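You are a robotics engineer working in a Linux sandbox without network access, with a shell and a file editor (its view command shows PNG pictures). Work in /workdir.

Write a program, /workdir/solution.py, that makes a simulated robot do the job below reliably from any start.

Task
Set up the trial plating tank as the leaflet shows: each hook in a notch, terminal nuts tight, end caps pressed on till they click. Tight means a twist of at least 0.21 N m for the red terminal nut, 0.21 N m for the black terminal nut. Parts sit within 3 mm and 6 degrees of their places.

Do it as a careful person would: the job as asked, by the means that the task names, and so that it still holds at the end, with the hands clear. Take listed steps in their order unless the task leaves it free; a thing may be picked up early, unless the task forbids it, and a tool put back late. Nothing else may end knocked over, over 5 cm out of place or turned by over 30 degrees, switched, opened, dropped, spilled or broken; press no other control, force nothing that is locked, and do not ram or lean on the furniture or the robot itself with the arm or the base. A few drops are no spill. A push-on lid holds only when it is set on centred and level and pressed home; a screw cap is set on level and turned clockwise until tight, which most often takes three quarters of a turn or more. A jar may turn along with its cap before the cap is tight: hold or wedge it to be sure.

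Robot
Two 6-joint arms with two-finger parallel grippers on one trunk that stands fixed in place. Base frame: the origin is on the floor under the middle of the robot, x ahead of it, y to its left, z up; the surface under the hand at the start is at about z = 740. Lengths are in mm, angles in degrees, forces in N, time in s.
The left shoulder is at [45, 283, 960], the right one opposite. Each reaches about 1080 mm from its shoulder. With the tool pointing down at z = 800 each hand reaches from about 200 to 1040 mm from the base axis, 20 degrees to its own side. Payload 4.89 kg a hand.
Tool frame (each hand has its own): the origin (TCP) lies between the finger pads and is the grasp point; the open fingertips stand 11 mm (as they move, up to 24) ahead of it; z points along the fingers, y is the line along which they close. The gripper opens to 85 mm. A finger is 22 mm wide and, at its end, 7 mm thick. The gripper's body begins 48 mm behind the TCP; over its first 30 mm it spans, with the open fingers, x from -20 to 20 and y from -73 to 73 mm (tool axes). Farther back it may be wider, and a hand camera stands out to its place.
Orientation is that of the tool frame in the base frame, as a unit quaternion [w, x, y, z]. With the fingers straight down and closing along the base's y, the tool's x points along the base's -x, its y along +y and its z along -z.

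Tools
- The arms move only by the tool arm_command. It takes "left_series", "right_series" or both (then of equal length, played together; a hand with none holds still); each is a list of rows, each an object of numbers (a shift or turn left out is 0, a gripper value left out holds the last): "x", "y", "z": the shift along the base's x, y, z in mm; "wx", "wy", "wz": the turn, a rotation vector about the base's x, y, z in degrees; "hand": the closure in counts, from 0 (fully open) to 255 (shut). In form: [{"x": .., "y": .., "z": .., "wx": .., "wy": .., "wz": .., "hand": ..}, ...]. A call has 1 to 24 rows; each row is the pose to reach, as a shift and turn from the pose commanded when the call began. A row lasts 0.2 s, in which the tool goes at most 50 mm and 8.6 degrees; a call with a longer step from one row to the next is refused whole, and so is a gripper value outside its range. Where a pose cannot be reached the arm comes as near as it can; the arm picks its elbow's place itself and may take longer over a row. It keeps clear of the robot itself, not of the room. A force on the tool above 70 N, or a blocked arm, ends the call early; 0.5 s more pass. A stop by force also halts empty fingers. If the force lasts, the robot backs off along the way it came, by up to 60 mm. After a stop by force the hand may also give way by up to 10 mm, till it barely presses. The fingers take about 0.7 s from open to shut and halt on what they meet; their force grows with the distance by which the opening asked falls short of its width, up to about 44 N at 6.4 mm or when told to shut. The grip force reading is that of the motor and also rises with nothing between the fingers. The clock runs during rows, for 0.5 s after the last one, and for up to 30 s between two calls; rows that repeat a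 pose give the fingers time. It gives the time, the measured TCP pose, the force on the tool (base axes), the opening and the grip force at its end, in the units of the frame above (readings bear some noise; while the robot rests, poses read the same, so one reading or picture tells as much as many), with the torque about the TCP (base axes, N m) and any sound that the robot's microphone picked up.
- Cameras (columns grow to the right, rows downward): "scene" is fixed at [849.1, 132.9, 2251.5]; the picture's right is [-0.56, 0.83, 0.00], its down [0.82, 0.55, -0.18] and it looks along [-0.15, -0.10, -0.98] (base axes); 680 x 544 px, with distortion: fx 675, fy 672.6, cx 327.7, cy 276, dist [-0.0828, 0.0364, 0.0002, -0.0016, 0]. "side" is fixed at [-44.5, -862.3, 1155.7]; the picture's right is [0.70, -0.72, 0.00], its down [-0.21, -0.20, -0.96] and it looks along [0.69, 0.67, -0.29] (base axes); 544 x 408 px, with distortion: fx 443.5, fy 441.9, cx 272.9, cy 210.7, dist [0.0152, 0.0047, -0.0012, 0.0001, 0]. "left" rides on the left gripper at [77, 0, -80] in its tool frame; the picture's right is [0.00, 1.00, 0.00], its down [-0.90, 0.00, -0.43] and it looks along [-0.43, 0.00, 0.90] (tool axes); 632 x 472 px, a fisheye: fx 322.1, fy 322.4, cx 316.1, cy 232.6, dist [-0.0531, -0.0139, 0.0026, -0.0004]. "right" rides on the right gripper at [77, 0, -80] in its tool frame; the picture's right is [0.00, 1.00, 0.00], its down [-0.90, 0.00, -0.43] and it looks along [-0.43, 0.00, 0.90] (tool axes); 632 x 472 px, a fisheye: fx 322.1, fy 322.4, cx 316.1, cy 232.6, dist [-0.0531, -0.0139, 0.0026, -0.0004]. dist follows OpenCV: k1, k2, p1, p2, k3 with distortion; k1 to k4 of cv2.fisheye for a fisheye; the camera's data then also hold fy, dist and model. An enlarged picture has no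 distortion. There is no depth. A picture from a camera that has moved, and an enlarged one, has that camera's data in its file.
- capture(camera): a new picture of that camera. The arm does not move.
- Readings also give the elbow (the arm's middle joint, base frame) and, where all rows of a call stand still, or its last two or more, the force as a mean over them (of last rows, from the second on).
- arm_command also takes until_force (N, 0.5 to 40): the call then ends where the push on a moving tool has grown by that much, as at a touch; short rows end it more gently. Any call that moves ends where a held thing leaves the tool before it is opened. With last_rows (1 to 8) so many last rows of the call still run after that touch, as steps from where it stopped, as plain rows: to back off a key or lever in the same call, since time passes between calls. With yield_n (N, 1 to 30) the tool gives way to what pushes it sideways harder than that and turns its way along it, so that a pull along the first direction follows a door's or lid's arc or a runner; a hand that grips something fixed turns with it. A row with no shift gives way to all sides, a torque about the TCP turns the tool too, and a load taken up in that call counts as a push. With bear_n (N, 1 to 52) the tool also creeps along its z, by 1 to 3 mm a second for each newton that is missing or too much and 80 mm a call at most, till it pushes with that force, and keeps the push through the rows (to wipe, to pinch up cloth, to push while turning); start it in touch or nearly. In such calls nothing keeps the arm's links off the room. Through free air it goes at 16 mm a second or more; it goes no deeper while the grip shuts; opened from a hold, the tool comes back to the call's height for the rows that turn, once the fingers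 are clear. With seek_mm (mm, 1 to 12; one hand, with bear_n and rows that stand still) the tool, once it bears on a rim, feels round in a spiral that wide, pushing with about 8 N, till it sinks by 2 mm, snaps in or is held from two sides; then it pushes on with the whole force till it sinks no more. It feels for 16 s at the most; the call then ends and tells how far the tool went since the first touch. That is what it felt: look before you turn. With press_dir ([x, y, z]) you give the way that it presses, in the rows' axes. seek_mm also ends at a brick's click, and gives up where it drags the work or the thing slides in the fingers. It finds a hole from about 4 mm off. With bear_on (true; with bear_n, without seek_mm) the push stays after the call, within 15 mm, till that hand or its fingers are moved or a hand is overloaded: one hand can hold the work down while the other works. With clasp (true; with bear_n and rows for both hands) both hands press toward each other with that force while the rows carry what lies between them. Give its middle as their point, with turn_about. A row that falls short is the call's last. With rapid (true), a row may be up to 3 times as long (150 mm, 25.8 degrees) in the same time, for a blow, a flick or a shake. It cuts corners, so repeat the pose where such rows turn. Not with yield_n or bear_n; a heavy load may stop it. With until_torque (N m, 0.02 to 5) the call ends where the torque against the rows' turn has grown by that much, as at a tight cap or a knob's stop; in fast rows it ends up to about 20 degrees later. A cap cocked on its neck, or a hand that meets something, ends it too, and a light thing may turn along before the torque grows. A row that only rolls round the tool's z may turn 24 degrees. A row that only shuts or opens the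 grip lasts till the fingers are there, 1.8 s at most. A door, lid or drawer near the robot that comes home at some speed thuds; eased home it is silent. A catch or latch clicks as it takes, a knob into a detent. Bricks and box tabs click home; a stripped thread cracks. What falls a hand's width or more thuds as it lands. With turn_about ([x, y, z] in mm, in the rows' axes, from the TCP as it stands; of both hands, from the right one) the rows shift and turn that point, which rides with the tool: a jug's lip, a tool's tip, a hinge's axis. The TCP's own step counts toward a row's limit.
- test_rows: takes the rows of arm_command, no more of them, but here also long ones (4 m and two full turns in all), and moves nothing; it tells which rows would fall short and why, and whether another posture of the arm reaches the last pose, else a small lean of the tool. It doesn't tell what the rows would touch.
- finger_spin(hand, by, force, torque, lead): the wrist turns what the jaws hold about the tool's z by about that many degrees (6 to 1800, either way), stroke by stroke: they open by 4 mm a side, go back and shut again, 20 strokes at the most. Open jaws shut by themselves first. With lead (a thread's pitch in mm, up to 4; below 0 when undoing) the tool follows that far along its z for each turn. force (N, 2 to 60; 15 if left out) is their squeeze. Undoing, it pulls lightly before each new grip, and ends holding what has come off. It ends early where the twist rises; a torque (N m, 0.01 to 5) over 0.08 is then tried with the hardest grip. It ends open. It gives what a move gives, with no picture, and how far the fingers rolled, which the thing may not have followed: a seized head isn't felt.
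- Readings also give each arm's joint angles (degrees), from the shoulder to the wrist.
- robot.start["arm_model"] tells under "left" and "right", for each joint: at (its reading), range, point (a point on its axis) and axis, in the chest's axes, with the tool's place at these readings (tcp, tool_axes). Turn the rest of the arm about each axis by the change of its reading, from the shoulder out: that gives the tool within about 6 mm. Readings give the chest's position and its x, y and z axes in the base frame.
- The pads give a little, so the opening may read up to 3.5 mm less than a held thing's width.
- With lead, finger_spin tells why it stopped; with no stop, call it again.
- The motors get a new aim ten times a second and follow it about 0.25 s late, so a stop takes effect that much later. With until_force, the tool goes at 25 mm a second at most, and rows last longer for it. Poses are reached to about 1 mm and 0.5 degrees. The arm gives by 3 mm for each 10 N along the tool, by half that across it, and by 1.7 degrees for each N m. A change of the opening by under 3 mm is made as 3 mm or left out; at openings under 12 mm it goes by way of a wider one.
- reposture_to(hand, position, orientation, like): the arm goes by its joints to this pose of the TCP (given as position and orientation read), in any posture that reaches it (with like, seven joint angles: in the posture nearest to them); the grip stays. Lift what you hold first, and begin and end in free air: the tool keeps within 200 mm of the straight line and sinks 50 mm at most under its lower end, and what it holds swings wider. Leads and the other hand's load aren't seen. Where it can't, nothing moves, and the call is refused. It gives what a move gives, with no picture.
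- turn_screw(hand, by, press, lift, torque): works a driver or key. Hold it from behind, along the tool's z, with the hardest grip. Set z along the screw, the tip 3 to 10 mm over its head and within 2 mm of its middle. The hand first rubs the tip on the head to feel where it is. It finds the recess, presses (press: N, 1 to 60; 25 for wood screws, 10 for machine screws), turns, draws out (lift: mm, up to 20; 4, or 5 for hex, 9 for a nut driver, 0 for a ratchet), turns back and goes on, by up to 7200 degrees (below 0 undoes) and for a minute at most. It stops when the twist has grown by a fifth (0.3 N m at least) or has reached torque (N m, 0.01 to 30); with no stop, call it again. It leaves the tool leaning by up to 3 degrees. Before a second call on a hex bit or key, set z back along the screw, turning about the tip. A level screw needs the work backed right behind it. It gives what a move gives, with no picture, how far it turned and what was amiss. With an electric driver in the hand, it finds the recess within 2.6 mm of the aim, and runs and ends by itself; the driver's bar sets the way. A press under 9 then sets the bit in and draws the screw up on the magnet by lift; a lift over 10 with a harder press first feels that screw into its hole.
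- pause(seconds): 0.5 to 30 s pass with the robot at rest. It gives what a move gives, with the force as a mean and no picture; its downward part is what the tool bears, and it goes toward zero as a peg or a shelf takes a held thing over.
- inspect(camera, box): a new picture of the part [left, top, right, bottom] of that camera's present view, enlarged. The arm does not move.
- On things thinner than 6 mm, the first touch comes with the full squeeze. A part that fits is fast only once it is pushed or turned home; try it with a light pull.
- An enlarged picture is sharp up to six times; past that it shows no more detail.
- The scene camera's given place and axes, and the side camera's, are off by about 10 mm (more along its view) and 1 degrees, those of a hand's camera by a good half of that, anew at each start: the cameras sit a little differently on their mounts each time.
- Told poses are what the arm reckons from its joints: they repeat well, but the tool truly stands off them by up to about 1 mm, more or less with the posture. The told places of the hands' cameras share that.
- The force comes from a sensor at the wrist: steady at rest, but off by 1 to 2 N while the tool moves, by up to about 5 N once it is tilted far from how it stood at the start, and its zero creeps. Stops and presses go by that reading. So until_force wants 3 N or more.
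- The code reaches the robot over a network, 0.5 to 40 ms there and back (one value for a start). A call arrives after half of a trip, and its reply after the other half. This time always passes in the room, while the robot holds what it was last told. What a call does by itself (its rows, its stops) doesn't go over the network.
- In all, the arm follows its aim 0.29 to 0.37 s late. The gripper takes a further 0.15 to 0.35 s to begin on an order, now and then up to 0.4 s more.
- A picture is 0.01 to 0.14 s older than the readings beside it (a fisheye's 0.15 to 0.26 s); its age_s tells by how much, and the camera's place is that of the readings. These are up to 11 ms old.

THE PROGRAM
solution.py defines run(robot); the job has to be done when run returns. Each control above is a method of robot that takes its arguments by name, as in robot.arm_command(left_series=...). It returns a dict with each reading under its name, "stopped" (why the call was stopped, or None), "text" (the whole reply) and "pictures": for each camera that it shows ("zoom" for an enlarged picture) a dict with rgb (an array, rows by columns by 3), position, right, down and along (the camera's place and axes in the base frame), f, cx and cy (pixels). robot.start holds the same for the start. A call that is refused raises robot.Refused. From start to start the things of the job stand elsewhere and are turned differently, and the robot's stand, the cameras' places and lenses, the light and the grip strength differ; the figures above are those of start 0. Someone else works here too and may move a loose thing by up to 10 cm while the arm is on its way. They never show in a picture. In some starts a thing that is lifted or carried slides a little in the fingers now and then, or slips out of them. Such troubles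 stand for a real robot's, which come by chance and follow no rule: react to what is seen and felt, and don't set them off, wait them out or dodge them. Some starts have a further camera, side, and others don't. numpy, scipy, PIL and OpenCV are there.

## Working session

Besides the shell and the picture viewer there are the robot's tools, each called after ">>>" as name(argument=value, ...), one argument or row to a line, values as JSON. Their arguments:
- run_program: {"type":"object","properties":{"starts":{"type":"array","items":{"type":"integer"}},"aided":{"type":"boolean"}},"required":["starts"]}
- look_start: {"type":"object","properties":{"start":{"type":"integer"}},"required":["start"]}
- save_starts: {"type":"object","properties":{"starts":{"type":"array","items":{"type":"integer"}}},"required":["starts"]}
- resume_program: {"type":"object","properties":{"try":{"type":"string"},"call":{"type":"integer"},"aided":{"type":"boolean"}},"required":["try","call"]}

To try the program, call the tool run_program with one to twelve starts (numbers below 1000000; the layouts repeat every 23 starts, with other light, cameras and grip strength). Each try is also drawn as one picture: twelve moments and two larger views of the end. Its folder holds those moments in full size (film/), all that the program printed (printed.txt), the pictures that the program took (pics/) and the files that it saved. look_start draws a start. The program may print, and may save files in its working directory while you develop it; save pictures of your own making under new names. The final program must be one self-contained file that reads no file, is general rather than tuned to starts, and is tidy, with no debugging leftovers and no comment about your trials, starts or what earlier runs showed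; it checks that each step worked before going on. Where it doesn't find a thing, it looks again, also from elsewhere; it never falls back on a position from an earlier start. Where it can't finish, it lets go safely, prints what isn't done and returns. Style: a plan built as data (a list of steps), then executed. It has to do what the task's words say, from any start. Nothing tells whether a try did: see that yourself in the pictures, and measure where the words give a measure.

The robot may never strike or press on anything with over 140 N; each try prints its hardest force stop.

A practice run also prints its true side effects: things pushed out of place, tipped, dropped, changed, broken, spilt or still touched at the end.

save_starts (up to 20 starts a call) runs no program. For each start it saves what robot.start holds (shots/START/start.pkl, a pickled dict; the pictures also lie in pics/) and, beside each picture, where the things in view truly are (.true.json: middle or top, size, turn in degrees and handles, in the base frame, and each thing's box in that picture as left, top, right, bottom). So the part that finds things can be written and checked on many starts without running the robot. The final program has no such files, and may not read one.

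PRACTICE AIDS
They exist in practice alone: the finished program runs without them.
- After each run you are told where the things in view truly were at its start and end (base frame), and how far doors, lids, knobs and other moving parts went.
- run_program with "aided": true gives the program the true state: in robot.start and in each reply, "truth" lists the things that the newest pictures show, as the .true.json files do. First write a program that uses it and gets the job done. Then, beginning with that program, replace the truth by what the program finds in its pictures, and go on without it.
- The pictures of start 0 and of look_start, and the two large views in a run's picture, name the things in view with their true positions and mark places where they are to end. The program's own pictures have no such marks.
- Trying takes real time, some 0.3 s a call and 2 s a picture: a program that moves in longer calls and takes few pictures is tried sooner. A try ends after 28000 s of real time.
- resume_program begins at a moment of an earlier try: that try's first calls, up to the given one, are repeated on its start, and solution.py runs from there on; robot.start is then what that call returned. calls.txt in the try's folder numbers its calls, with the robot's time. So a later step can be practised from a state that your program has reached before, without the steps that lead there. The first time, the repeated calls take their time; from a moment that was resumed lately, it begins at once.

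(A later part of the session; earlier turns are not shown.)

```bash
cd /workdir; ls runs/022_start42 runs/022_start36 | head -60; tail -5 runs/022_start42/printed.txt | cut -c1-300; cat src/00_head.py src/30_world.py src/60_scout.py
```

```text
runs/022_start36:
calls.txt
film
film.png
log.json
n001_c380.jpg
n002_c412.jpg
n003_c423.jpg
n004_c472.jpg
n005_c481.jpg
n006_c486.jpg
n007_c492.jpg
n008_c497.jpg
n009_c539.jpg
n010_c547.jpg
n011_c573.jpg
n012_c581.jpg
n013_c587.jpg
n014_c593.jpg
n015_c604.jpg
n016_c609.jpg
n017_c819.jpg
n018_c831.jpg
n019_c837.jpg
n020_c851.jpg
n021_c862.jpg
n022_c867.jpg
n023_c876.jpg
n024_c882.jpg
n025_c893.jpg
n026_c900.jpg
n027_c909.jpg
n028_c914.jpg
n029_c923.jpg
n030_c928.jpg
n031_c936.jpg
n032_c941.jpg
n033_c950.jpg
n034_c956.jpg
n035_c966.jpg
n036_c973.jpg
n037_c1003.jpg
n038_c1011.jpg
n039_c1017.jpg
n040_c1032.jpg
n041_c1041.jpg
n042_c1048.jpg
n043_c1056.jpg
n044_c1063.jpg
n045_c1063.jpg
n046_c1080.jpg
n047_c1119.jpg
n048_c1128.jpg
n049_c1134.jpg
n050_c1134.jpg
n051_c1152.jpg
n052_c1160.jpg
n053_c1163.jpg
n054_c1180.jpg
n055_c1188.jpg
Stopped early: no further cap was found.
Not done: back end cap, panel at -60 mm, panel at 0 mm, panel at 60 mm, front anode at -40 mm, front anode at 40 mm, back anode at -40 mm, back anode at 40 mm.
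2212 264 2240 659
"""Set up the trial plating tank as its leaflet shows.

The hand cameras calibrate themselves on a survey of the bench. Edges seen from several sides are
raised to 3-D lines, and models of the parts and fixtures are fitted to them. A list of steps then
takes each part to its seat: look, choose a grip that suits both ends (by way of the bench or the
other hand where none does), carry, seat by feel, and look again to check.

Lengths are in mm, angles in degrees, forces in N. A pose is a 4 x 4 matrix in the base frame.
"""
import itertools
from contextlib import contextmanager, suppress
from dataclasses import dataclass, field, replace
from functools import cache, cached_property

import cv2
import numpy as np
from scipy.sparse.csgraph import dijkstra
from scipy.spatial import cKDTree
from scipy.spatial.distance import cdist
from scipy.spatial.transform import Rotation

HANDS = ("right", "left")
EX, EY, EZ = np.eye(3)


class Setback(Exception):
    """A move or a check did not work out; the step may be tried again."""


class Impasse(Exception):
    """The job cannot be carried further."""


# ---------------------------------------------------------------------------------------------
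# Poses
# ---------------------------------------------------------------------------------------------

def dot(a, b):
    return np.einsum("...i,...i", a, b)


def cross(a, b):
    a, b = np.asarray(a), np.asarray(b)
    return a[..., [1, 2, 0]] * b[..., [2, 0, 1]] - a[..., [2, 0, 1]] * b[..., [1, 2, 0]]


def norm(v):
    return np.sqrt(dot(v, v))


def unit(v):
    v = np.asarray(v, float)
    return v / np.maximum(norm(v), 1e-12)[..., None]


def pose(rotation=None, position=(0, 0, 0)):
    rotation = np.eye(3) if rotation is None else np.asarray(rotation, float)
    position = np.asarray(position, float)
    out = np.zeros(np.broadcast_shapes(rotation.shape[:-2], position.shape[:-1]) + (4, 4))
    out[..., :3, :3], out[..., :3, 3], out[..., 3, 3] = rotation, position, 1
    return out


def shift(x=0.0, y=0.0, z=0.0):
    return pose(None, (x, y, z))


def turn(axis, degrees):
    """Turn (or turns, for an array of angles) about an axis through the origin."""
    vectors = np.multiply.outer(np.radians(degrees), unit(axis))
    matrices = Rotation.from_rotvec(vectors.reshape(-1, 3)).as_matrix()
    return pose(matrices.reshape(vectors.shape[:-1] + (3, 3)))


def inverse(T):
    R = np.swapaxes(T[..., :3, :3], -1, -2)
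    return pose(R, -(R @ T[..., :3, 3:])[..., 0])


def apply(T, points):
    return np.asarray(points, float) @ np.swapaxes(T[..., :3, :3], -1, -2) + (
        T[..., None, :3, 3] if T.ndim > 2 else T[:3, 3])


def moved(T, by):
    return pose(T[..., :3, :3], T[..., :3, 3] + by)


def rotvec(R):
    return np.degrees(Rotation.from_matrix(R).as_rotvec())


def frame(z, x):
    """Rotation whose z axis is z and whose x axis is as near to x as can be."""
    z = unit(z)
    y = unit(cross(z, x))
    return np.stack([cross(y, z), y, z + 0 * y], axis=-1)


def heading(T):
    return np.degrees(np.arctan2(T[1, 0], T[0, 0]))


def bearing(degrees):
    a = np.radians(degrees)
    return np.stack([np.cos(a), np.sin(a), 0 * a], axis=-1)


def angle_between(a, b):
    return np.degrees(np.arccos(np.clip(dot(unit(a), unit(b)), -1, 1)))


def differ(A, B):
    """How far apart two poses are: the shift and the turn."""
    return norm(A[:3, 3] - B[:3, 3]), norm(rotvec(A[:3, :3] @ B[:3, :3].T))


def alike(A, B, distance=3.0, angle=4.0):
    return bool(np.less(differ(A, B), (distance, angle)).all())


def between(A, B, step=8.0, step_angle=4.0):
    """Poses along the straight way from A to B, without A."""
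    d, w = B[:3, 3] - A[:3, 3], rotvec(B[:3, :3] @ A[:3, :3].T)
    n = int(max(1, np.ceil(norm(d) / step), np.ceil(norm(w) / step_angle)))
    s = np.arange(1, n + 1)[:, None] / n
    return pose(Rotation.from_rotvec(np.radians(w) * s).as_matrix() @ A[:3, :3], A[:3, 3] + d * s)


# ---------------------------------------------------------------------------------------------
# What is known of the bench, for keeping clear of it
# ---------------------------------------------------------------------------------------------

class World:
    """The bench top, the things found on it, and clutter: points on whatever else stands there."""

    def __init__(self):
        self.top, self.things, self.clutter = BENCH, [], None

    def all(self, *kinds):
        return [thing for thing in self.things if thing.kind in kinds]

    @property
    def tank(self):
        return self.all("tank")[0]

    def without(self, *things):
        return [thing for thing in self.things if thing not in things]

    @property
    def loose(self):
        return [thing for thing in self.all(*STOCK) if thing.kind not in FIXTURES and not thing.seat]

    def riders(self, fixture):
        """What goes along when a fixture is slid."""
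        seated = [thing for thing in self.things if thing.seat and fixture.kind == "tank"]
        return seated + [part for part in self.loose if fixture.distance(part.skin).min() < 3 and (
            np.abs(apply(inverse(fixture.pose), part.middle)[:2]) < fixture.shape.bounds[1, :2]).all()]

    def carry(self, fixture, T):
        """Give a fixture a new pose, and its riders with it."""
        change = T @ inverse(fixture.pose)
        for thing in [fixture, *self.riders(fixture)]:
            thing.pose = change @ thing.pose

    @contextmanager
    def supposing(self, gone=()):
        """Think some things away for a while; any change of poses meanwhile is undone too."""
        things, poses = self.things, [thing.pose for thing in self.things]
        self.things = self.without(*gone)
        try:
            yield
        finally:
            self.things = things
            for thing, T in zip(things, poses):
                thing.pose = T

    def gaps(self, centres, radii, skip=(), far=30.0, bench=True, clutter=True):
        """Distance (far at most) from each ball to the nearest obstacle."""
        points = centres.reshape(-1, 3).astype(np.float32)
        sizes = np.broadcast_to(radii, centres.shape[:-1]).ravel().astype(np.float32)
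        gap = np.minimum(points[:, 2] - self.top - sizes, far) if bench else np.full(len(points), float(far))
        if not len(points):
            return gap.reshape(centres.shape[:-1])
        low, high = (points - sizes[:, None]).min(0) - far, (points + sizes[:, None]).max(0) + far
        for thing in self.without(*skip):
            half = np.abs(thing.pose[:3, :3]) @ (thing.shape.bounds[1] - thing.shape.middle)
            middle = thing.middle
            if (middle - half > high).any() or (middle + half < low).any():
                continue
            near = np.nonzero(np.abs(points[:, 2] - middle[2]) < half[2] + sizes + far)[0]
            near = near[(np.abs(points[near, :2] - middle[:2]) < half[:2] + sizes[near, None] + far).all(1)]
            if len(near):
                gap[near] = np.minimum(gap[near], thing.distance(points[near]) - sizes[near])
        if clutter and self.clutter is not None:
            distance = self.clutter.query(points, distance_upper_bound=far + sizes.max())[0]
            gap = np.minimum(gap, distance - sizes)
        return gap.reshape(centres.shape[:-1])

    def clearance(self, centres, radii, skip=(), far=30.0, **options):
        return self.gaps(centres, radii, skip, far, **options).min(-1, initial=far)

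    def snags(self, centres, radii):
        """Which sets of balls touch clutter."""
        return self.clearance(centres, radii, self.things, 1, bench=False) < 0


# ---------------------------------------------------------------------------------------------
# Looking: the overview, close looks, and the search for what is missing
# ---------------------------------------------------------------------------------------------

OVERVIEW = {  # the camera's place, the spot of the bench that it looks at, its heading
    "right": [((420, -200, 1200), (560, -150), 0), ((330, -100, 1200), (330, -100), 0),
              ((380, -20, 1170), (600, -130), -20), ((560, 50, 1230), (680, -120), -60),
              ((620, -150, 1250), (760, -200), -30), ((710, -100, 1260), (880, -170), -20),
              ((750, -330, 1260), (920, -380), 0), ((740, -430, 1260), (900, -620), -30),
              ((740, -620, 1260), (890, -540), 30), ((600, -680, 1220), (880, -620), 10),
              ((620, -620, 1220), (720, -450), 80), ((420, -620, 1170), (600, -420), 60),
              ((560, -480, 1220), (490, -340), 100), ((440, -620, 1200), (330, -600), 100),
              ((520, -720, 1220), (520, -680), 20), ((330, -500, 1200), (350, -620), -20),
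              ((400, -500, 1220), (500, -480), 0), ((350, -380, 1170), (600, -330), 30),
              ((450, -300, 1170), (820, -150), 10), ((600, -380, 1250), (760, -400), 0),
              ((480, -330, 1200), (620, -500), -45), ((600, -280, 1220), (480, -280), -70),
              ((330, -250, 1200), (330, -400), -60)],
    "left": [((420, 200, 1200), (560, 200), 0), ((330, 250, 1200), (330, 100), -40), ((380, 20, 1170), (620, 130), 20),
             ((560, -50, 1230), (700, 120), 60), ((560, 160, 1220), (490, 20), -100), ((450, 200, 1170), (820, 50), -10),
             ((620, 150, 1250), (760, 200), 30), ((720, 130, 1260), (870, 130), 20), ((720, 330, 1260), (880, 500), 40),
             ((600, 380, 1250), (760, 330), 0), ((760, 560, 1260), (880, 480), -20), ((620, 600, 1220), (740, 350), -80),
             ((420, 620, 1170), (620, 380), -60), ((420, 420, 1200), (350, 420), -40), ((350, 380, 1170), (600, 330), -30)],
}
UNSEEN = Shape([box((200, 1500), 1500, (0, 900)), box((800, 1500), 1500, (0, 1000)), box((880, 1500), 1500, (0, 1120))],
               grain=900)
LIKELY, SURE, CONFIRMED = 0.44, 0.57, 0.46


def disc(middle, radius):
    return middle + np.vstack([radius * bearing(np.arange(0, 360, 30)), radius / 2 * bearing(np.arange(15, 360, 60)), [0 * EZ]])


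class Scout:
    def __init__(self, rig):
        self.rig, self.world = rig, rig.world

    def missing(self):
        known = [thing.kind for thing in self.world.things] + [arm.held.kind for arm in self.rig.arms if arm.held]
        counts = {kind: count - known.count(kind) for kind, count in STOCK.items()}
        return {kind: count for kind, count in counts.items() if count > 0}

    def overview(self):
        views = []
        for arm in self.rig.arms:
            arm.other.park()
            for eye, spot, way in OVERVIEW[arm.name]:
                with suppress(Setback):
                    arm.travel(arm.aimed(np.array(eye, float), np.array([*spot, BENCH]), way, 17))
                    views.append(arm.picture())
        return views

    def survey(self):
        """Calibrate the cameras and find everything."""
        self.world.things = [Thing("unseen", UNSEEN, np.eye(4))]
        views = self.overview()
        calibrate(self.rig.arms, views)
        self.world.things = []
        finder = Finder(self.world, views)
        for kind in FIXTURES[:-1]:
            finder.find(kind, 1, LIKELY)
        if not self.world.all("tank"):
            raise Setback("the tank was not found")
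        found = self.harvest(finder, LIKELY)
        finder.find("cradle", 1, LIKELY - 0.05)
        self.note_clutter(finder)
        self.follow_up(finder, found)
        self.note_clutter(finder)

    def harvest(self, finder, least):
        """Find what is missing in these views; what was found may account for what hid another."""
        found = []
        while True:
            new = [thing for kind, count in self.missing().items() if kind not in FIXTURES
                   for thing in finder.find(kind, count, least)]
            found += new
            if not any(thing.kind in HANGERS for thing in new):
                return found

    def note_clutter(self, finder):
        """Take strong lines that nothing accounts for as the tops of other things; tall ones reach to the wall."""
        lines, weights = finder.unexplained(400)
        points, whose = along_lines(lines, 5)
        height, gap = points[:, 2] - self.world.top, self.world.gaps(points, 0, far=200, bench=False, clutter=False)
        apart = (np.abs(points[:, 1] - self.world.tank.middle[1]) > 330) & (gap > 45)
        apart &= (height < 55) | (points[:, 0] > self.wall - 330)
        least = np.where(apart, 3.2, np.where(height < 30, 6, 20))
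        points = points[(height > 3) & (gap > 9) & (weights[whose] > least)]
        tall = points[points[:, 2] > self.world.top + 40]
        tall = tall[self.world.gaps(tall, 0, far=60, bench=False, clutter=False) > 45]
        cells = np.unique((tall // 12).astype(int), axis=0) * 12 + 6
        backs = [np.array([x, y, z]) + (back, 0, -drop) for x, y, z in cells for drop in np.arange(0, z - self.world.top, 20)
                 for back in (range(0, 200, 25) if x > self.wall - 260 else (0,))]
        self.world.clutter = cKDTree(np.vstack([points, np.unique(np.array(backs).reshape(-1, 3) // 8, axis=0) * 8 + 4]))

    @property
    def wall(self):
        shelves = self.world.all("shelf")
        return shelves[0].pose[0, 3] + 225 if shelves else self.world.tank.middle[0] + 400

    def follow_up(self, finder, found, wanted=None):
        """Look closely at doubtful finds, then at the likeliest places for what is still missing."""
        for thing in sorted(found, key=lambda thing: thing.score):
            if thing.score < SURE and thing in self.world.things:
                self.confirm(thing)
        x, y = np.meshgrid(np.arange(250, self.wall - 10, 20), np.arange(-760, 560, 20))
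        cells = np.c_[x.ravel(), y.ravel(), np.full(x.size, self.world.top + 14)]
        cells = cells[self.world.gaps(cells, 0, bench=False, clutter=False) > 1]
        for shelf in self.world.all("shelf"):
            under = apply(inverse(shelf.pose), cells)
            cells = cells[(under[:, 0] < 60) | (np.abs(under[:, 1]) > 215)]
        blind = np.clip(1 - sum(view.sees(cells, self.world.things) for view in finder.views) / 7, 0.02, 1)
        unvisited, around = np.ones(len(cells)), cdist(cells, cells) < 75
        for _ in range(14):
            kinds = [kind for kind in self.missing() if kind not in FIXTURES and wanted in (None, kind)]
            if not kinds:
                return
            lines, weights = finder.lines
            points, whose = along_lines(lines, 5)
            hints = [(points, np.minimum(weights[whose], 8) / 12 * (points[:, 2] < self.world.top + 120))]
            hints += [(spot[None], 14 / (2 + rank)) for kind in kinds if kind in SMALL
                      for rank, spot in enumerate(finder.spots(SPOTS[kind])[:4])]
            signs = sum(((cdist(cells[:, :2], p[:, :2]) < 14) * w).sum(1) for p, w in hints)
            kin = [group for group in (HANGERS + SMALL + ("rack",), INSTRUMENTS + BARS + ("stand",))
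                   if set(group) & set(kinds)]
            kin = np.array([thing.middle for thing in self.world.all("tank", *sum(kin, ()))])
            promise = (blind + np.minimum(signs, 3)) * unvisited * np.exp(-cdist(cells, kin).min(1) / 130)
            near = around[(around @ promise).argmax()]
            place = np.average(cells[near], 0, promise[near] + 1e-9)
            unvisited[norm(cells - place) < 85] *= 0.12
            self.comb(place, 85, cells[near][np.argsort(-promise[near])[:24]])

    def comb(self, place, radius, points=None, views=()):
        """Look at a place from all sides and find what is missing there."""
        ring = disc(place, radius)
        views = list(views) + self.look(ring if points is None else points, 6, ring, views)
        found = self.harvest(Finder(self.world, views), CONFIRMED) if len(views) > 2 else []
        for thing in found:
            if thing.score < SURE - 0.05 and norm(thing.middle - place) > 20:
                self.confirm(thing, False)

    def search(self, kind, place):
        """Find a lost part again: round the place, else over the whole bench."""
        self.comb(np.array([place[0], place[1], self.world.top + 14]), 140)
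        if kind in self.missing():
            finder = Finder(self.world, self.overview())
            self.follow_up(finder, self.harvest(finder, LIKELY), kind)

    def confirm(self, thing, comb=True):
        """Look closely at a thing and mend its pose; if it is not there, forget it and look round."""
        points = apply(thing.pose, thing.shape.points)
        frame_points = np.vstack([points, disc(thing.middle, 45)])
        views, points = [], points[::max(1, len(points) // 40)]
        for count in (3, 2):
            views += self.look(points, count, frame_points, views, (thing,))
            best = Finder(self.world, views).best_twin([thing.kind], thing.pose, (thing,))
            if best.score > CONFIRMED + 0.05 * (count == 3):
                thing.pose, thing.score = best.pose, best.score
                self.refresh(views, thing)
                return True
        self.world.things.remove(thing)
        if comb:
            self.comb(np.array([*thing.middle[:2], self.world.top + 14]), 110, None, views)
        return False

    def refresh(self, views, but):
        """Mend the poses of the rack and of other loose things where these views show them well."""
        finder = Finder(self.world, views)
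        for thing in self.world.all("rack") + self.world.loose:
            points, share = apply(thing.pose, thing.shape.points[::7]), 0.25 if thing.kind == "rack" else 0.6
            if thing is not but and sum(view.sees(points, self.world.without(thing)).mean() > share for view in views) > 2:
                better = finder.tested(thing.kind, thing.pose, thing.kind == "rack", (thing,))
                if better.score > SURE - 0.05:
                    thing.pose, thing.score = better.pose, better.score

    def relocate(self, fixture):
        """Find a fixture again that may have shifted."""
        points = apply(fixture.pose, fixture.shape.points[::len(fixture.shape.points) // 60])
        finder = Finder(self.world, self.look(points, 5, np.vstack([points, disc(fixture.middle, 170)]), (), (fixture,)))
        found = [finder.tested(fixture.kind, finder.tested(fixture.kind, fixture.pose, True, [fixture]).pose, False, [fixture])]
        if found[0].score < LIKELY:
            with self.world.supposing([fixture, *self.world.riders(fixture)]):
                found = finder.find(fixture.kind, 1, LIKELY - 0.1)
        if not found:
            raise Setback(f"the {fixture.kind} was not found again")
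        T = found[0].pose
        self.world.carry(fixture, T @ turn(EZ, 180) if fixture.kind == "rack" and T[:3, 0] @ fixture.pose[:3, 0] < 0 else T)

    def viewpoints(self, arm, points, frame_points, count, earlier, skip=(), hand=None):
        """Tool poses from which an arm's camera sees the points from sides other than those of the
        earlier eyes, and their worth. The other arm's hand may be in the way, and stay there."""
        target = (frame_points.min(0) + frame_points.max(0)) / 2
        ways = np.array([bearing(a) * np.sin(t) + EZ * np.cos(t) for t in np.radians((9, 24, 40, 56))
                         for a in np.arange(0, 360, 60 if t < 0.2 else 24)])
        nearest = max(230, 2.3 * norm(frame_points - target).max())
        eyes = np.vstack([target + ways * (nearest + further) for further in (0, 100, 220)])
        poses = arm.aimed(eyes[:, None], target, np.arange(0, 360, 45))
        q = arm.joints(poses)
        usable = np.isfinite(q[..., 0]) & (poses[..., 2, 2] < -0.45)
        others = [thing for thing in self.world.without(*skip)
                  if thing.kind in FIXTURES + ("leaflet",) or norm(thing.middle - target) < thing.shape.radius + 70]
        seen = np.ones((len(eyes), len(points)), bool)
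        for other in others + [hand] * bool(hand):
            local = inverse(other.pose)
            seen &= ~other.shape.hides(np.tile(apply(local, points), (len(eyes), 1)),
                                       np.repeat(apply(local, eyes), len(points), 0)).reshape(seen.shape)
        ways, need = unit(eyes - target), np.ones(len(points))
        merit = (nearest / norm(eyes - target)) ** 0.6 * (0.7 + 0.3 * ways[:, 2])
        for eye in earlier:
            merit *= np.clip(np.sin(np.radians(angle_between(ways, eye - target))) / (0.9 if hand else 0.57), 0.1, 1)
        chosen, worth, last = [], 0, arm.angles
        while len(chosen) < count and usable.any():
            gain = merit * (seen @ need + 0.01) * usable.any(1)
            k = gain.argmax()
            options = np.nonzero(usable[k])[0]
            gap = arm.clearance(q[k, options], bool(arm.other.held)) - 10 * bool(hand)
            usable[k] = False
            if gap.max() > 18:
                effort = norm((q[k, options] - last) * (1, 1, 1, 1, 1, 0.7)) + 1e3 * (gap < 18) - 4 * gap
                chosen.append(poses[k, options[effort.argmin()]])
                last, worth, need = q[k, options[effort.argmin()]], worth + gain[k], need * np.where(seen[k], 0.65, 1)
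                merit *= np.clip(angle_between(ways, ways[k]) / 35, 0.1, 1)
        return chosen, worth

    def look(self, points, count, frame_points=None, earlier=(), skip=()):
        """Pictures of the points from different sides, with the frame's points in them."""
        frame_points = points if frame_points is None else frame_points
        plans = [(arm, *self.viewpoints(arm, points, frame_points, count, [view.eye for view in earlier], skip))
                 for arm in self.rig.arms if not arm.held]
        arm, poses, _ = max(plans, key=lambda plan: plan[2] * (1 if plan[0].parked else 1.15))
        views = []
        while poses:
            with suppress(Setback):
                arm.travel(poses.pop(int(norm(arm.joints(np.array(poses)) - arm.angles).argmin())))
                views.append(arm.picture(frame_points))
        return views
```

```bash
cd /workdir; cat src/80_work.py src/90_job.py; tail -12 runs/022_start42/printed.txt | cut -c1-400
```

```text
# ---------------------------------------------------------------------------------------------
# Carrying the moves out
# ---------------------------------------------------------------------------------------------

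MOVES_PER_STEP, COSTLY = 40, 16.0
NUT_TORQUE, NUT_PITCH = 0.3, 1.25
ENTERED = {"red nut": 11.5, "black nut": 11.5, "cap": 5.5, "panel": 3.5, "anode": 3.5}


def probes(kind, height):
    """Sideways shifts to try when a part is stopped at a height over its seat."""
    if kind in HANGERS:
        return np.outer((0, 1, -1, 2, -2), 1.2 * EY if height > 9 else 2 * EX)
    return np.vstack([0 * EZ, 1.5 * bearing(np.arange(0, 360, 90)), 2.7 * bearing(np.arange(30, 390, 60))])


class Worker:
    def __init__(self, rig, scout):
        self.rig, self.scout, self.world = rig, scout, rig.world
        self.inspector, self.dead_ends = Inspector(rig, scout), 0
        self.actions = {"pick": self.pick, "pass": self.hand_over, "rest": self.put_down, "seat": self.seat, "slide": self.slide}

    @property
    def carrier(self):
        return next((arm for arm in self.rig.arms if arm.held), None)

    @property
    def displaced(self):
        return [thing for thing in self.world.things if thing.home is not None]

    @cached_property
    def cramped(self):
        return [part for part in self.world.loose if hemmed_in(self.rig, part)]

    def done(self, step):
        if step is CLEAR:
            return not any(part in self.world.things and not part.rests for part in self.cramped)
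        return not self.displaced if step is TIDY else any(thing.seat is step for thing in self.world.things)

    def do(self, step):
        """Make moves until a step is done, and any before it that have come undone. A move that
        fails is mistrusted from then on."""
        trouble, self.dead_ends = "too many moves", 0
        for _ in range(MOVES_PER_STEP):
            move = NO_MOVE
            try:
                self.mind_load()
                if self.done(step) and not self.carrier:
                    return
                due = next(one for one in PLAN if one is step or one.kind and not self.done(one))
                move = self.next_move(due)
                if move.action:
                    self.actions[move.action](move, due)
            except Setback as setback:
                trouble = setback
                if move.action:
                    move.part.failed.append(move.hold)
        raise Impasse(f"{step.label}: {trouble}")

    def next_move(self, step):
        arm = self.carrier
        if arm:
            seats = arm.firm and arm.held.kind == step.kind and not self.done(step)
            return Planner(self.rig, arm.held, step if seats else None).onward(arm, inverse(arm.grip), arm.width)
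        if step is CLEAR:
            part = next(part for part in self.cramped if part in self.world.things and not part.rests)
            move = making_room(self.rig, part)
            if not move.action or len(part.failed) > 5:
                self.cramped.remove(part)
            return move
        if step is TIDY:
            return cheapest(sliding(self.rig, fixture, fixture.home) for fixture in self.displaced)
        parts = [part for part in self.world.loose if part.kind == step.kind]
        for part in parts:
            if part.kind not in SMALL and self.inspector.sits(part.pose, step):
                part.seat = step
                return NO_MOVE
        best = cheapest(Planner(self.rig, part, step).picking() for part in parts)
        if best.cost > COSTLY:
            best = next((move for move in (making_room(self.rig, part) for part in parts) if move.action), best)
        if not best.action:
            self.look_again(step.kind, parts)
        return best

    def look_again(self, kind, parts):
        """No move was found: see whether the parts lie otherwise than thought, or find further ones."""
        self.dead_ends += 1
        if self.dead_ends > 3:
            raise Impasse(f"no {kind} can be got at" if parts else f"no further {kind} was found")
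        for part in parts:
            self.scout.confirm(part)
        if kind in self.scout.missing():
            self.scout.search(kind, self.world.tank.middle)

    def mind_load(self):
        """Notice a part that has slipped, and look for it if it has left the fingers."""
        arm = self.carrier
        if arm and not arm.holds:
            part, arm.held = arm.load, None
            arm.back_off()
            arm.spread(WIDE_OPEN)
            self.scout.search(part.kind, part.middle)
        elif arm and abs(arm.opening - arm.width) > 4:
            arm.width, arm.firm = round(arm.opening), False

    def wind_up(self):
        """Put down what is in hand, put back what was slid aside, and take the hands away."""
        with suppress(Impasse):
            self.do(TIDY)
        for arm in 2 * self.rig.arms:
            arm.park()

    # --- taking hold and letting go

    def approach(self, move):
        move.arm.other.park()
        move.arm.spread(move.width + move.gape)
        move.arm.travel(move.part.pose @ move.hold @ shift(z=-STAND_OFF))

    def take(self, move, T):
        """Go in from the stand-off and close the fingers on the part at its pose, or come out again."""
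        arm, tool = move.arm, T @ move.hold
        arm.settle(tool @ shift(z=-STAND_OFF))
        left = arm.creep(tool, 8, 4)
        if (arm.creep(tool, 4, 1) if 1 < left < 8 else left) < 2.5:
            arm.spread(0)
            if (1 if move.skewed else move.width - 3.5) < arm.opening < move.width + 3:
                arm.width = round(arm.opening) if move.skewed else move.width
                return
            arm.spread(move.width + move.gape)
        arm.creep(tool @ shift(z=-STAND_OFF), 15)
        raise Setback(f"the fingers did not get hold of the {move.part.kind}")

    def note_grip(self, move, T):
        """The part that was at this pose is now held, midway between the pads."""
        arm = move.arm
        arm.held, arm.grip, arm.firm = move.part, inverse(arm.pose) @ T, not move.skewed
        arm.grip[1, 3] = inverse(move.hold)[1, 3]

    def let_go(self, arm, gape):
        """Open the fingers and draw them back. Gives the part, which stays where it is."""
        part, arm.held = arm.held, None
        part.pose = arm.pose @ arm.grip
        self.world.things.append(part)
        arm.spread(arm.width + gape)
        arm.back_off()
        return part

    def regauge(self, arm, arms=None, guesses=()):
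        """Measure the grip afresh. Tells whether it is as the last move was planned for."""
        before = arm.load.pose
        views = self.inspector.pictures(arms or self.inspector.post_watcher(arm), arm.load)
        if not self.inspector.gauge(arm, views, guesses):
            arm.firm = False
            return False
        return alike(before, arm.load.pose)

    # --- the moves

    def pick(self, move, step):
        arm, part = move.arm, move.part
        self.approach(move)
        if not self.inspector.sight(arm, part) and not part.confirmed:
            part.confirmed = self.scout.confirm(part)
            return
        part.confirmed = False
        if not alike(part.pose, move.pose, 5, 12):
            return
        try:
            self.take(move, part.pose)
            self.draw_out(move, step)
        except Setback:
            if not arm.held:
                self.scout.confirm(part)
            raise
        if arm.held and (move.skewed or not self.inspector.unshifted(arm)):
            self.regauge(arm, guesses=[arm.load.pose @ squared(move.hold, arm.width)])

    def draw_out(self, move, step):
        """Take the gripped part along its way out; if it sticks, put it back. A cap that sticks on
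        its peg is fast, and a nut that sticks on its post has only to be tightened."""
        arm, part, way = move.arm, move.part, [move.arm.pose]
        self.world.things.remove(part)
        self.note_grip(move, part.pose)
        for corner in moved(way[0], move.way_out):
            if arm.creep(corner, 12) > 4:
                for T in way[::-1]:
                    arm.creep(T, 8)
                fast = part.kind in SMALL and part.kind == step.kind and self.inspector.on_post(part, step)
                if fast and part.kind in NUTS:
                    self.tighten(arm, part.pose, 0)
                self.let_go(arm, GAPE if fast else move.gape)
                if not fast:
                    raise Setback(f"the {part.kind} did not come free")
                part.pose, part.seat = self.world.tank.pose @ shift(*step.place), step
                return
            way.append(corner)

    def hand_over(self, move, step):
        taker, giver = move.arm, move.arm.other
        taker.spread(move.width + GAPE)
        giver.travel(move.pose @ inverse(giver.grip))
        taker.travel(move.pose @ move.hold @ shift(z=-STAND_OFF))
        if self.regauge(giver, [giver, taker]):
            T = giver.load.pose
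            self.take(move, T)
            self.note_grip(move, T)
            giver.held = None
            giver.spread(giver.width + GAPE)
            giver.back_off()

    def put_down(self, move, step):
        arm = move.arm
        arm.other.park()
        arm.travel(moved(move.pose, 60 * EZ) @ move.hold)
        if arm.firm and not self.inspector.unshifted(arm) and not self.regauge(arm):
            return
        arm.other.park()
        if arm.creep(moved(move.pose, 10 * EZ) @ move.hold, 5) < 3:
            arm.creep(moved(move.pose, -6 * EZ) @ move.hold, 4, 1.5)
        part = self.let_go(arm, GAPE)
        part.failed, part.rests = [], part.rests + 1
        self.scout.confirm(part)

    def slide(self, move, step):
        arm, fixture = move.arm, move.part
        self.approach(move)
        try:
            self.take(move, fixture.pose)
            grip = inverse(arm.pose) @ fixture.pose
            fixture.home = fixture.pose if fixture.home is None else fixture.home
            with suppress(Setback):
                arm.creep(move.pose @ inverse(grip), 40 if fixture.kind == "tank" else 25, 4)
            arm.relax()
            self.world.carry(fixture, pose(fixture.pose[:3, :3], [*(arm.pose @ grip)[:2, 3], fixture.pose[2, 3]]))
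            arm.spread(move.width + move.gape)
            arm.back_off()
        finally:
            self.scout.relocate(fixture)
        if alike(fixture.pose, fixture.home, 20, 10):
            fixture.home = None
        for part in self.world.loose:
            if (part.kind == step.kind or step is CLEAR and part in self.cramped) and fixture.distance(part.middle)[0] < 160:
                self.scout.confirm(part)

    def seat(self, move, step):
        arm, part, spot = move.arm, move.part, move.pose[:3, 3]
        hover, tool = moved(move.pose, (step.entry + HOVER) * EZ), move.pose @ move.hold
        arm.travel(hover @ move.hold)
        self.rig.heard, rolls = "", tool @ turn(EZ, np.arange(0, 360 if step.kind in NUTS else 1, 60))
        arm.claims = [*rolls[arm.reaches(rolls)], tool @ shift(z=-STAND_OFF), moved(tool, step.entry / 2 * EZ)]
        try:
            arms = self.inspector.post_watcher(arm, spot)
            seat = self.aim(arm, arms, move.pose, step)
            if seat is not None and step.kind in HANGERS:
                for height in (step.entry, 27):
                    arm.creep(moved(seat, height * EZ + 5 * seat[:3, 1]) @ inverse(arm.grip), 6)
                seat = self.aim(arm, arms, move.pose, step)
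            if seat is not None:
                seat = self.insert(arm, seat @ shift(y=-0.5 * (step.kind in HANGERS)), step, move.drop)
                self.finish(arm, arms, seat, move.pose, step)
        finally:
            arm.claims = []
            if arm.held and arm.holds and arm.load.pose[2, 3] < hover[2, 3] - 10:
                arm.creep(moved(arm.pose, (hover[2, 3] - arm.load.pose[2, 3]) * EZ), 15)

    # --- seating

    def aim(self, arm, arms, seat, step):
        """Measure the part in hand and its seat. Gives the pose that this arm has to bring the
        part to, or None if things have shifted so that the move must be planned anew."""
        tank, before = self.world.tank, arm.load.pose
        views = self.inspector.pictures(arms, arm.load, seat[:3, 3])
        drift = self.inspector.align(views, self.inspector.base(step), seat[:3, 3])
        if drift is None:
            self.scout.relocate(tank)
            return None
        if differ(drift @ seat, seat)[0] > 3:
            self.world.carry(tank, drift @ tank.pose)
            return None
        arm.firm = self.inspector.gauge(arm, views)
        if not (arm.firm and alike(before, arm.load.pose)):
            return None
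        if step.kind in SMALL and not self.inspector.verify(self.inspector.bar_at(step), views):
            return None
        if step.kind in SMALL:
            arm.grip = pose(frame(-EZ, arm.grip[:3, 0]), arm.grip[:3, 3])
        return drift @ seat

    def lower(self, arm, seat, step, drop):
        """Let the part straight down over a seat till it touches. Gives its height then."""
        hold, heights, bottom = inverse(arm.grip), [arm.load.pose[2, 3] - seat[2, 3]], drop or -2.5
        arm.settle(moved(seat, heights[0] * EZ) @ hold)
        while heights[-1] > bottom:
            near = heights[-1] < 24 or step.kind in INSTRUMENTS and -22 < heights[-1] - step.entry < 8
            heights.append(max(bottom, heights[-1] - (1.5 if near else 5)))
        arm.feel(moved(seat, np.outer(heights, EZ)) @ hold, 5)
        return arm.load.pose[2, 3] - seat[2, 3]

    def insert(self, arm, seat, step, drop):
        """Bring the part down into its seat, feeling round where it is stopped. Gives the seat as felt."""
        height, entered = self.lower(arm, seat, step, drop), max(ENTERED.get(step.kind, 6), drop + 1.5)
        while height > entered:
            for aside in probes(step.kind, height):
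                arm.line(moved(arm.pose, (seat[2, 3] + height + 4 - arm.load.pose[2, 3]) * EZ))
                reached = self.lower(arm, seat @ shift(*aside), step, drop)
                if reached < max(height - 3, entered):
                    seat, height = seat @ shift(*aside), reached
                    break
            else:
                raise Setback(f"the {step.kind} does not go into its seat")
        return seat

    def finish(self, arm, arms, felt, seat, step):
        """Fasten the part if need be, let go of it and check it."""
        if step.kind in NUTS:
            self.tighten(arm, felt, 1200)
        part = self.let_go(arm, GAPE if step.kind in NUTS else 10)
        if step.kind == "cap" and not self.press_home(arm, felt):
            self.scout.confirm(part)
            raise Setback("the cap did not click")
        part.pose, part.seat, part.failed, arm.claims = seat, step, [], []
        if step.kind not in SMALL:
            self.inspector.verify(part, self.inspector.pictures(arms, part, seat[:3, 3]))

    def tighten(self, arm, seat, least):
        """Screw the nut down till the twist is reached, with the tool on the post's axis from the
        second stroke on. If that takes less than the least turn, it is cocked and is taken off again."""
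        turn_made = 0
        for by in (150, 1050, 1050, 1050, 1050):
            reply = self.rig.call("finger_spin", hand=arm.name, by=by, force=20, torque=NUT_TORQUE, lead=NUT_PITCH)
            turn_made += reply["fingers rolled"]
            if "torque asked for" in (reply["stopped"] or ""):
                break
            arm.settle(pose(arm.pose[:3, :3], [*seat[:2, 3], arm.pose[2, 3]]), 0.6)
        else:
            self.scout.confirm(self.let_go(arm, GAPE))
            raise Setback("the nut did not get tight")
        if turn_made < least:
            self.rig.call("finger_spin", hand=arm.name, by=-turn_made - 360, force=30, lead=-NUT_PITCH)
            raise Setback("the nut went on askew")

    def press_home(self, arm, seat):
        """Press on the cap with the shut fingertips. Tells whether it has clicked."""
        above = arm.pose
        top = pose(above[:3, :3], seat[:3, 3] + EZ * (SHAPES["cap"].bounds[1, 2] + finger_reach(0)))
        arm.spread(0)
        arm.creep(moved(top, 7 * EZ), 5)
        for force in (28, 40):
            arm.creep(moved(top, -16 * EZ), force, 1)
            arm.follow(between(arm.pose, moved(arm.pose, 5 * EZ)))
            if "snap" in self.rig.heard:
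                break
        arm.follow(between(arm.pose, above, 30))
        return "snap" in self.rig.heard


# ---------------------------------------------------------------------------------------------
# The job, in the leaflet's order
# ---------------------------------------------------------------------------------------------

ON_BAR, IN_NOTCH = DECK + BAR_END, DECK + 10.7
CLEAR = Step("parts that lie too near the tank moved into the open while it is empty")
TIDY = Step("whatever was slid aside back in its place")
PLAN = [
    CLEAR,
    TIDY,
    Step("heater in its hole", "heater", (-70, HOLE_Y, DECK)),
    Step("thermometer in its hole", "thermometer", (0, HOLE_Y, DECK)),
    Step("air pipe in its hole", "air pipe", (70, HOLE_Y, DECK)),
    Step("front anode bar", "anode bar", (0, FRONT_Y, DECK)),
    Step("cathode bar", "cathode bar", (0, MIDDLE_Y, DECK)),
    Step("back anode bar", "anode bar", (0, BACK_Y, DECK)),
    Step("front red nut", "red nut", (POST_X, FRONT_Y, ON_BAR)),
    Step("black nut", "black nut", (-POST_X, MIDDLE_Y, ON_BAR)),
    Step("back red nut", "red nut", (POST_X, BACK_Y, ON_BAR)),
    Step("front end cap", "cap", (-POST_X, FRONT_Y, ON_BAR)),
    Step("middle end cap", "cap", (POST_X, MIDDLE_Y, ON_BAR)),
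    Step("back end cap", "cap", (-POST_X, BACK_Y, ON_BAR)),
    *(Step(f"panel at {x} mm", "panel", (x, MIDDLE_Y, IN_NOTCH)) for x in (-60, 0, 60)),
    *(Step(f"{name} anode at {x} mm", "anode", (x, y, IN_NOTCH))
      for name, y in (("front", FRONT_Y), ("back", BACK_Y)) for x in (-40, 40)),
    TIDY,
]


def run(robot):
    rig = Rig(robot)
    scout = Scout(rig)
    worker = Worker(rig, scout)
    try:
        scout.survey()
        for _ in range(3):
            for step in PLAN:
                worker.do(step)
            worker.inspector.review()
            if all(map(worker.done, PLAN)):
                break
    except (Setback, Impasse) as trouble:
        print(f"Stopped early: {trouble}.")
    worker.wind_up()
    left = [step.label for step in PLAN[2:] if not worker.done(step)]
    print(f"Not done: {', '.join(left)}." if left else "The tank is set up.")
Stopped early: no further cap was found.
Not done: back end cap, panel at -60 mm, panel at 0 mm, panel at 60 mm, front anode at -40 mm, front anode at 40 mm, back anode at -40 mm, back anode at 40 mm.
2212 264 2240 659
```

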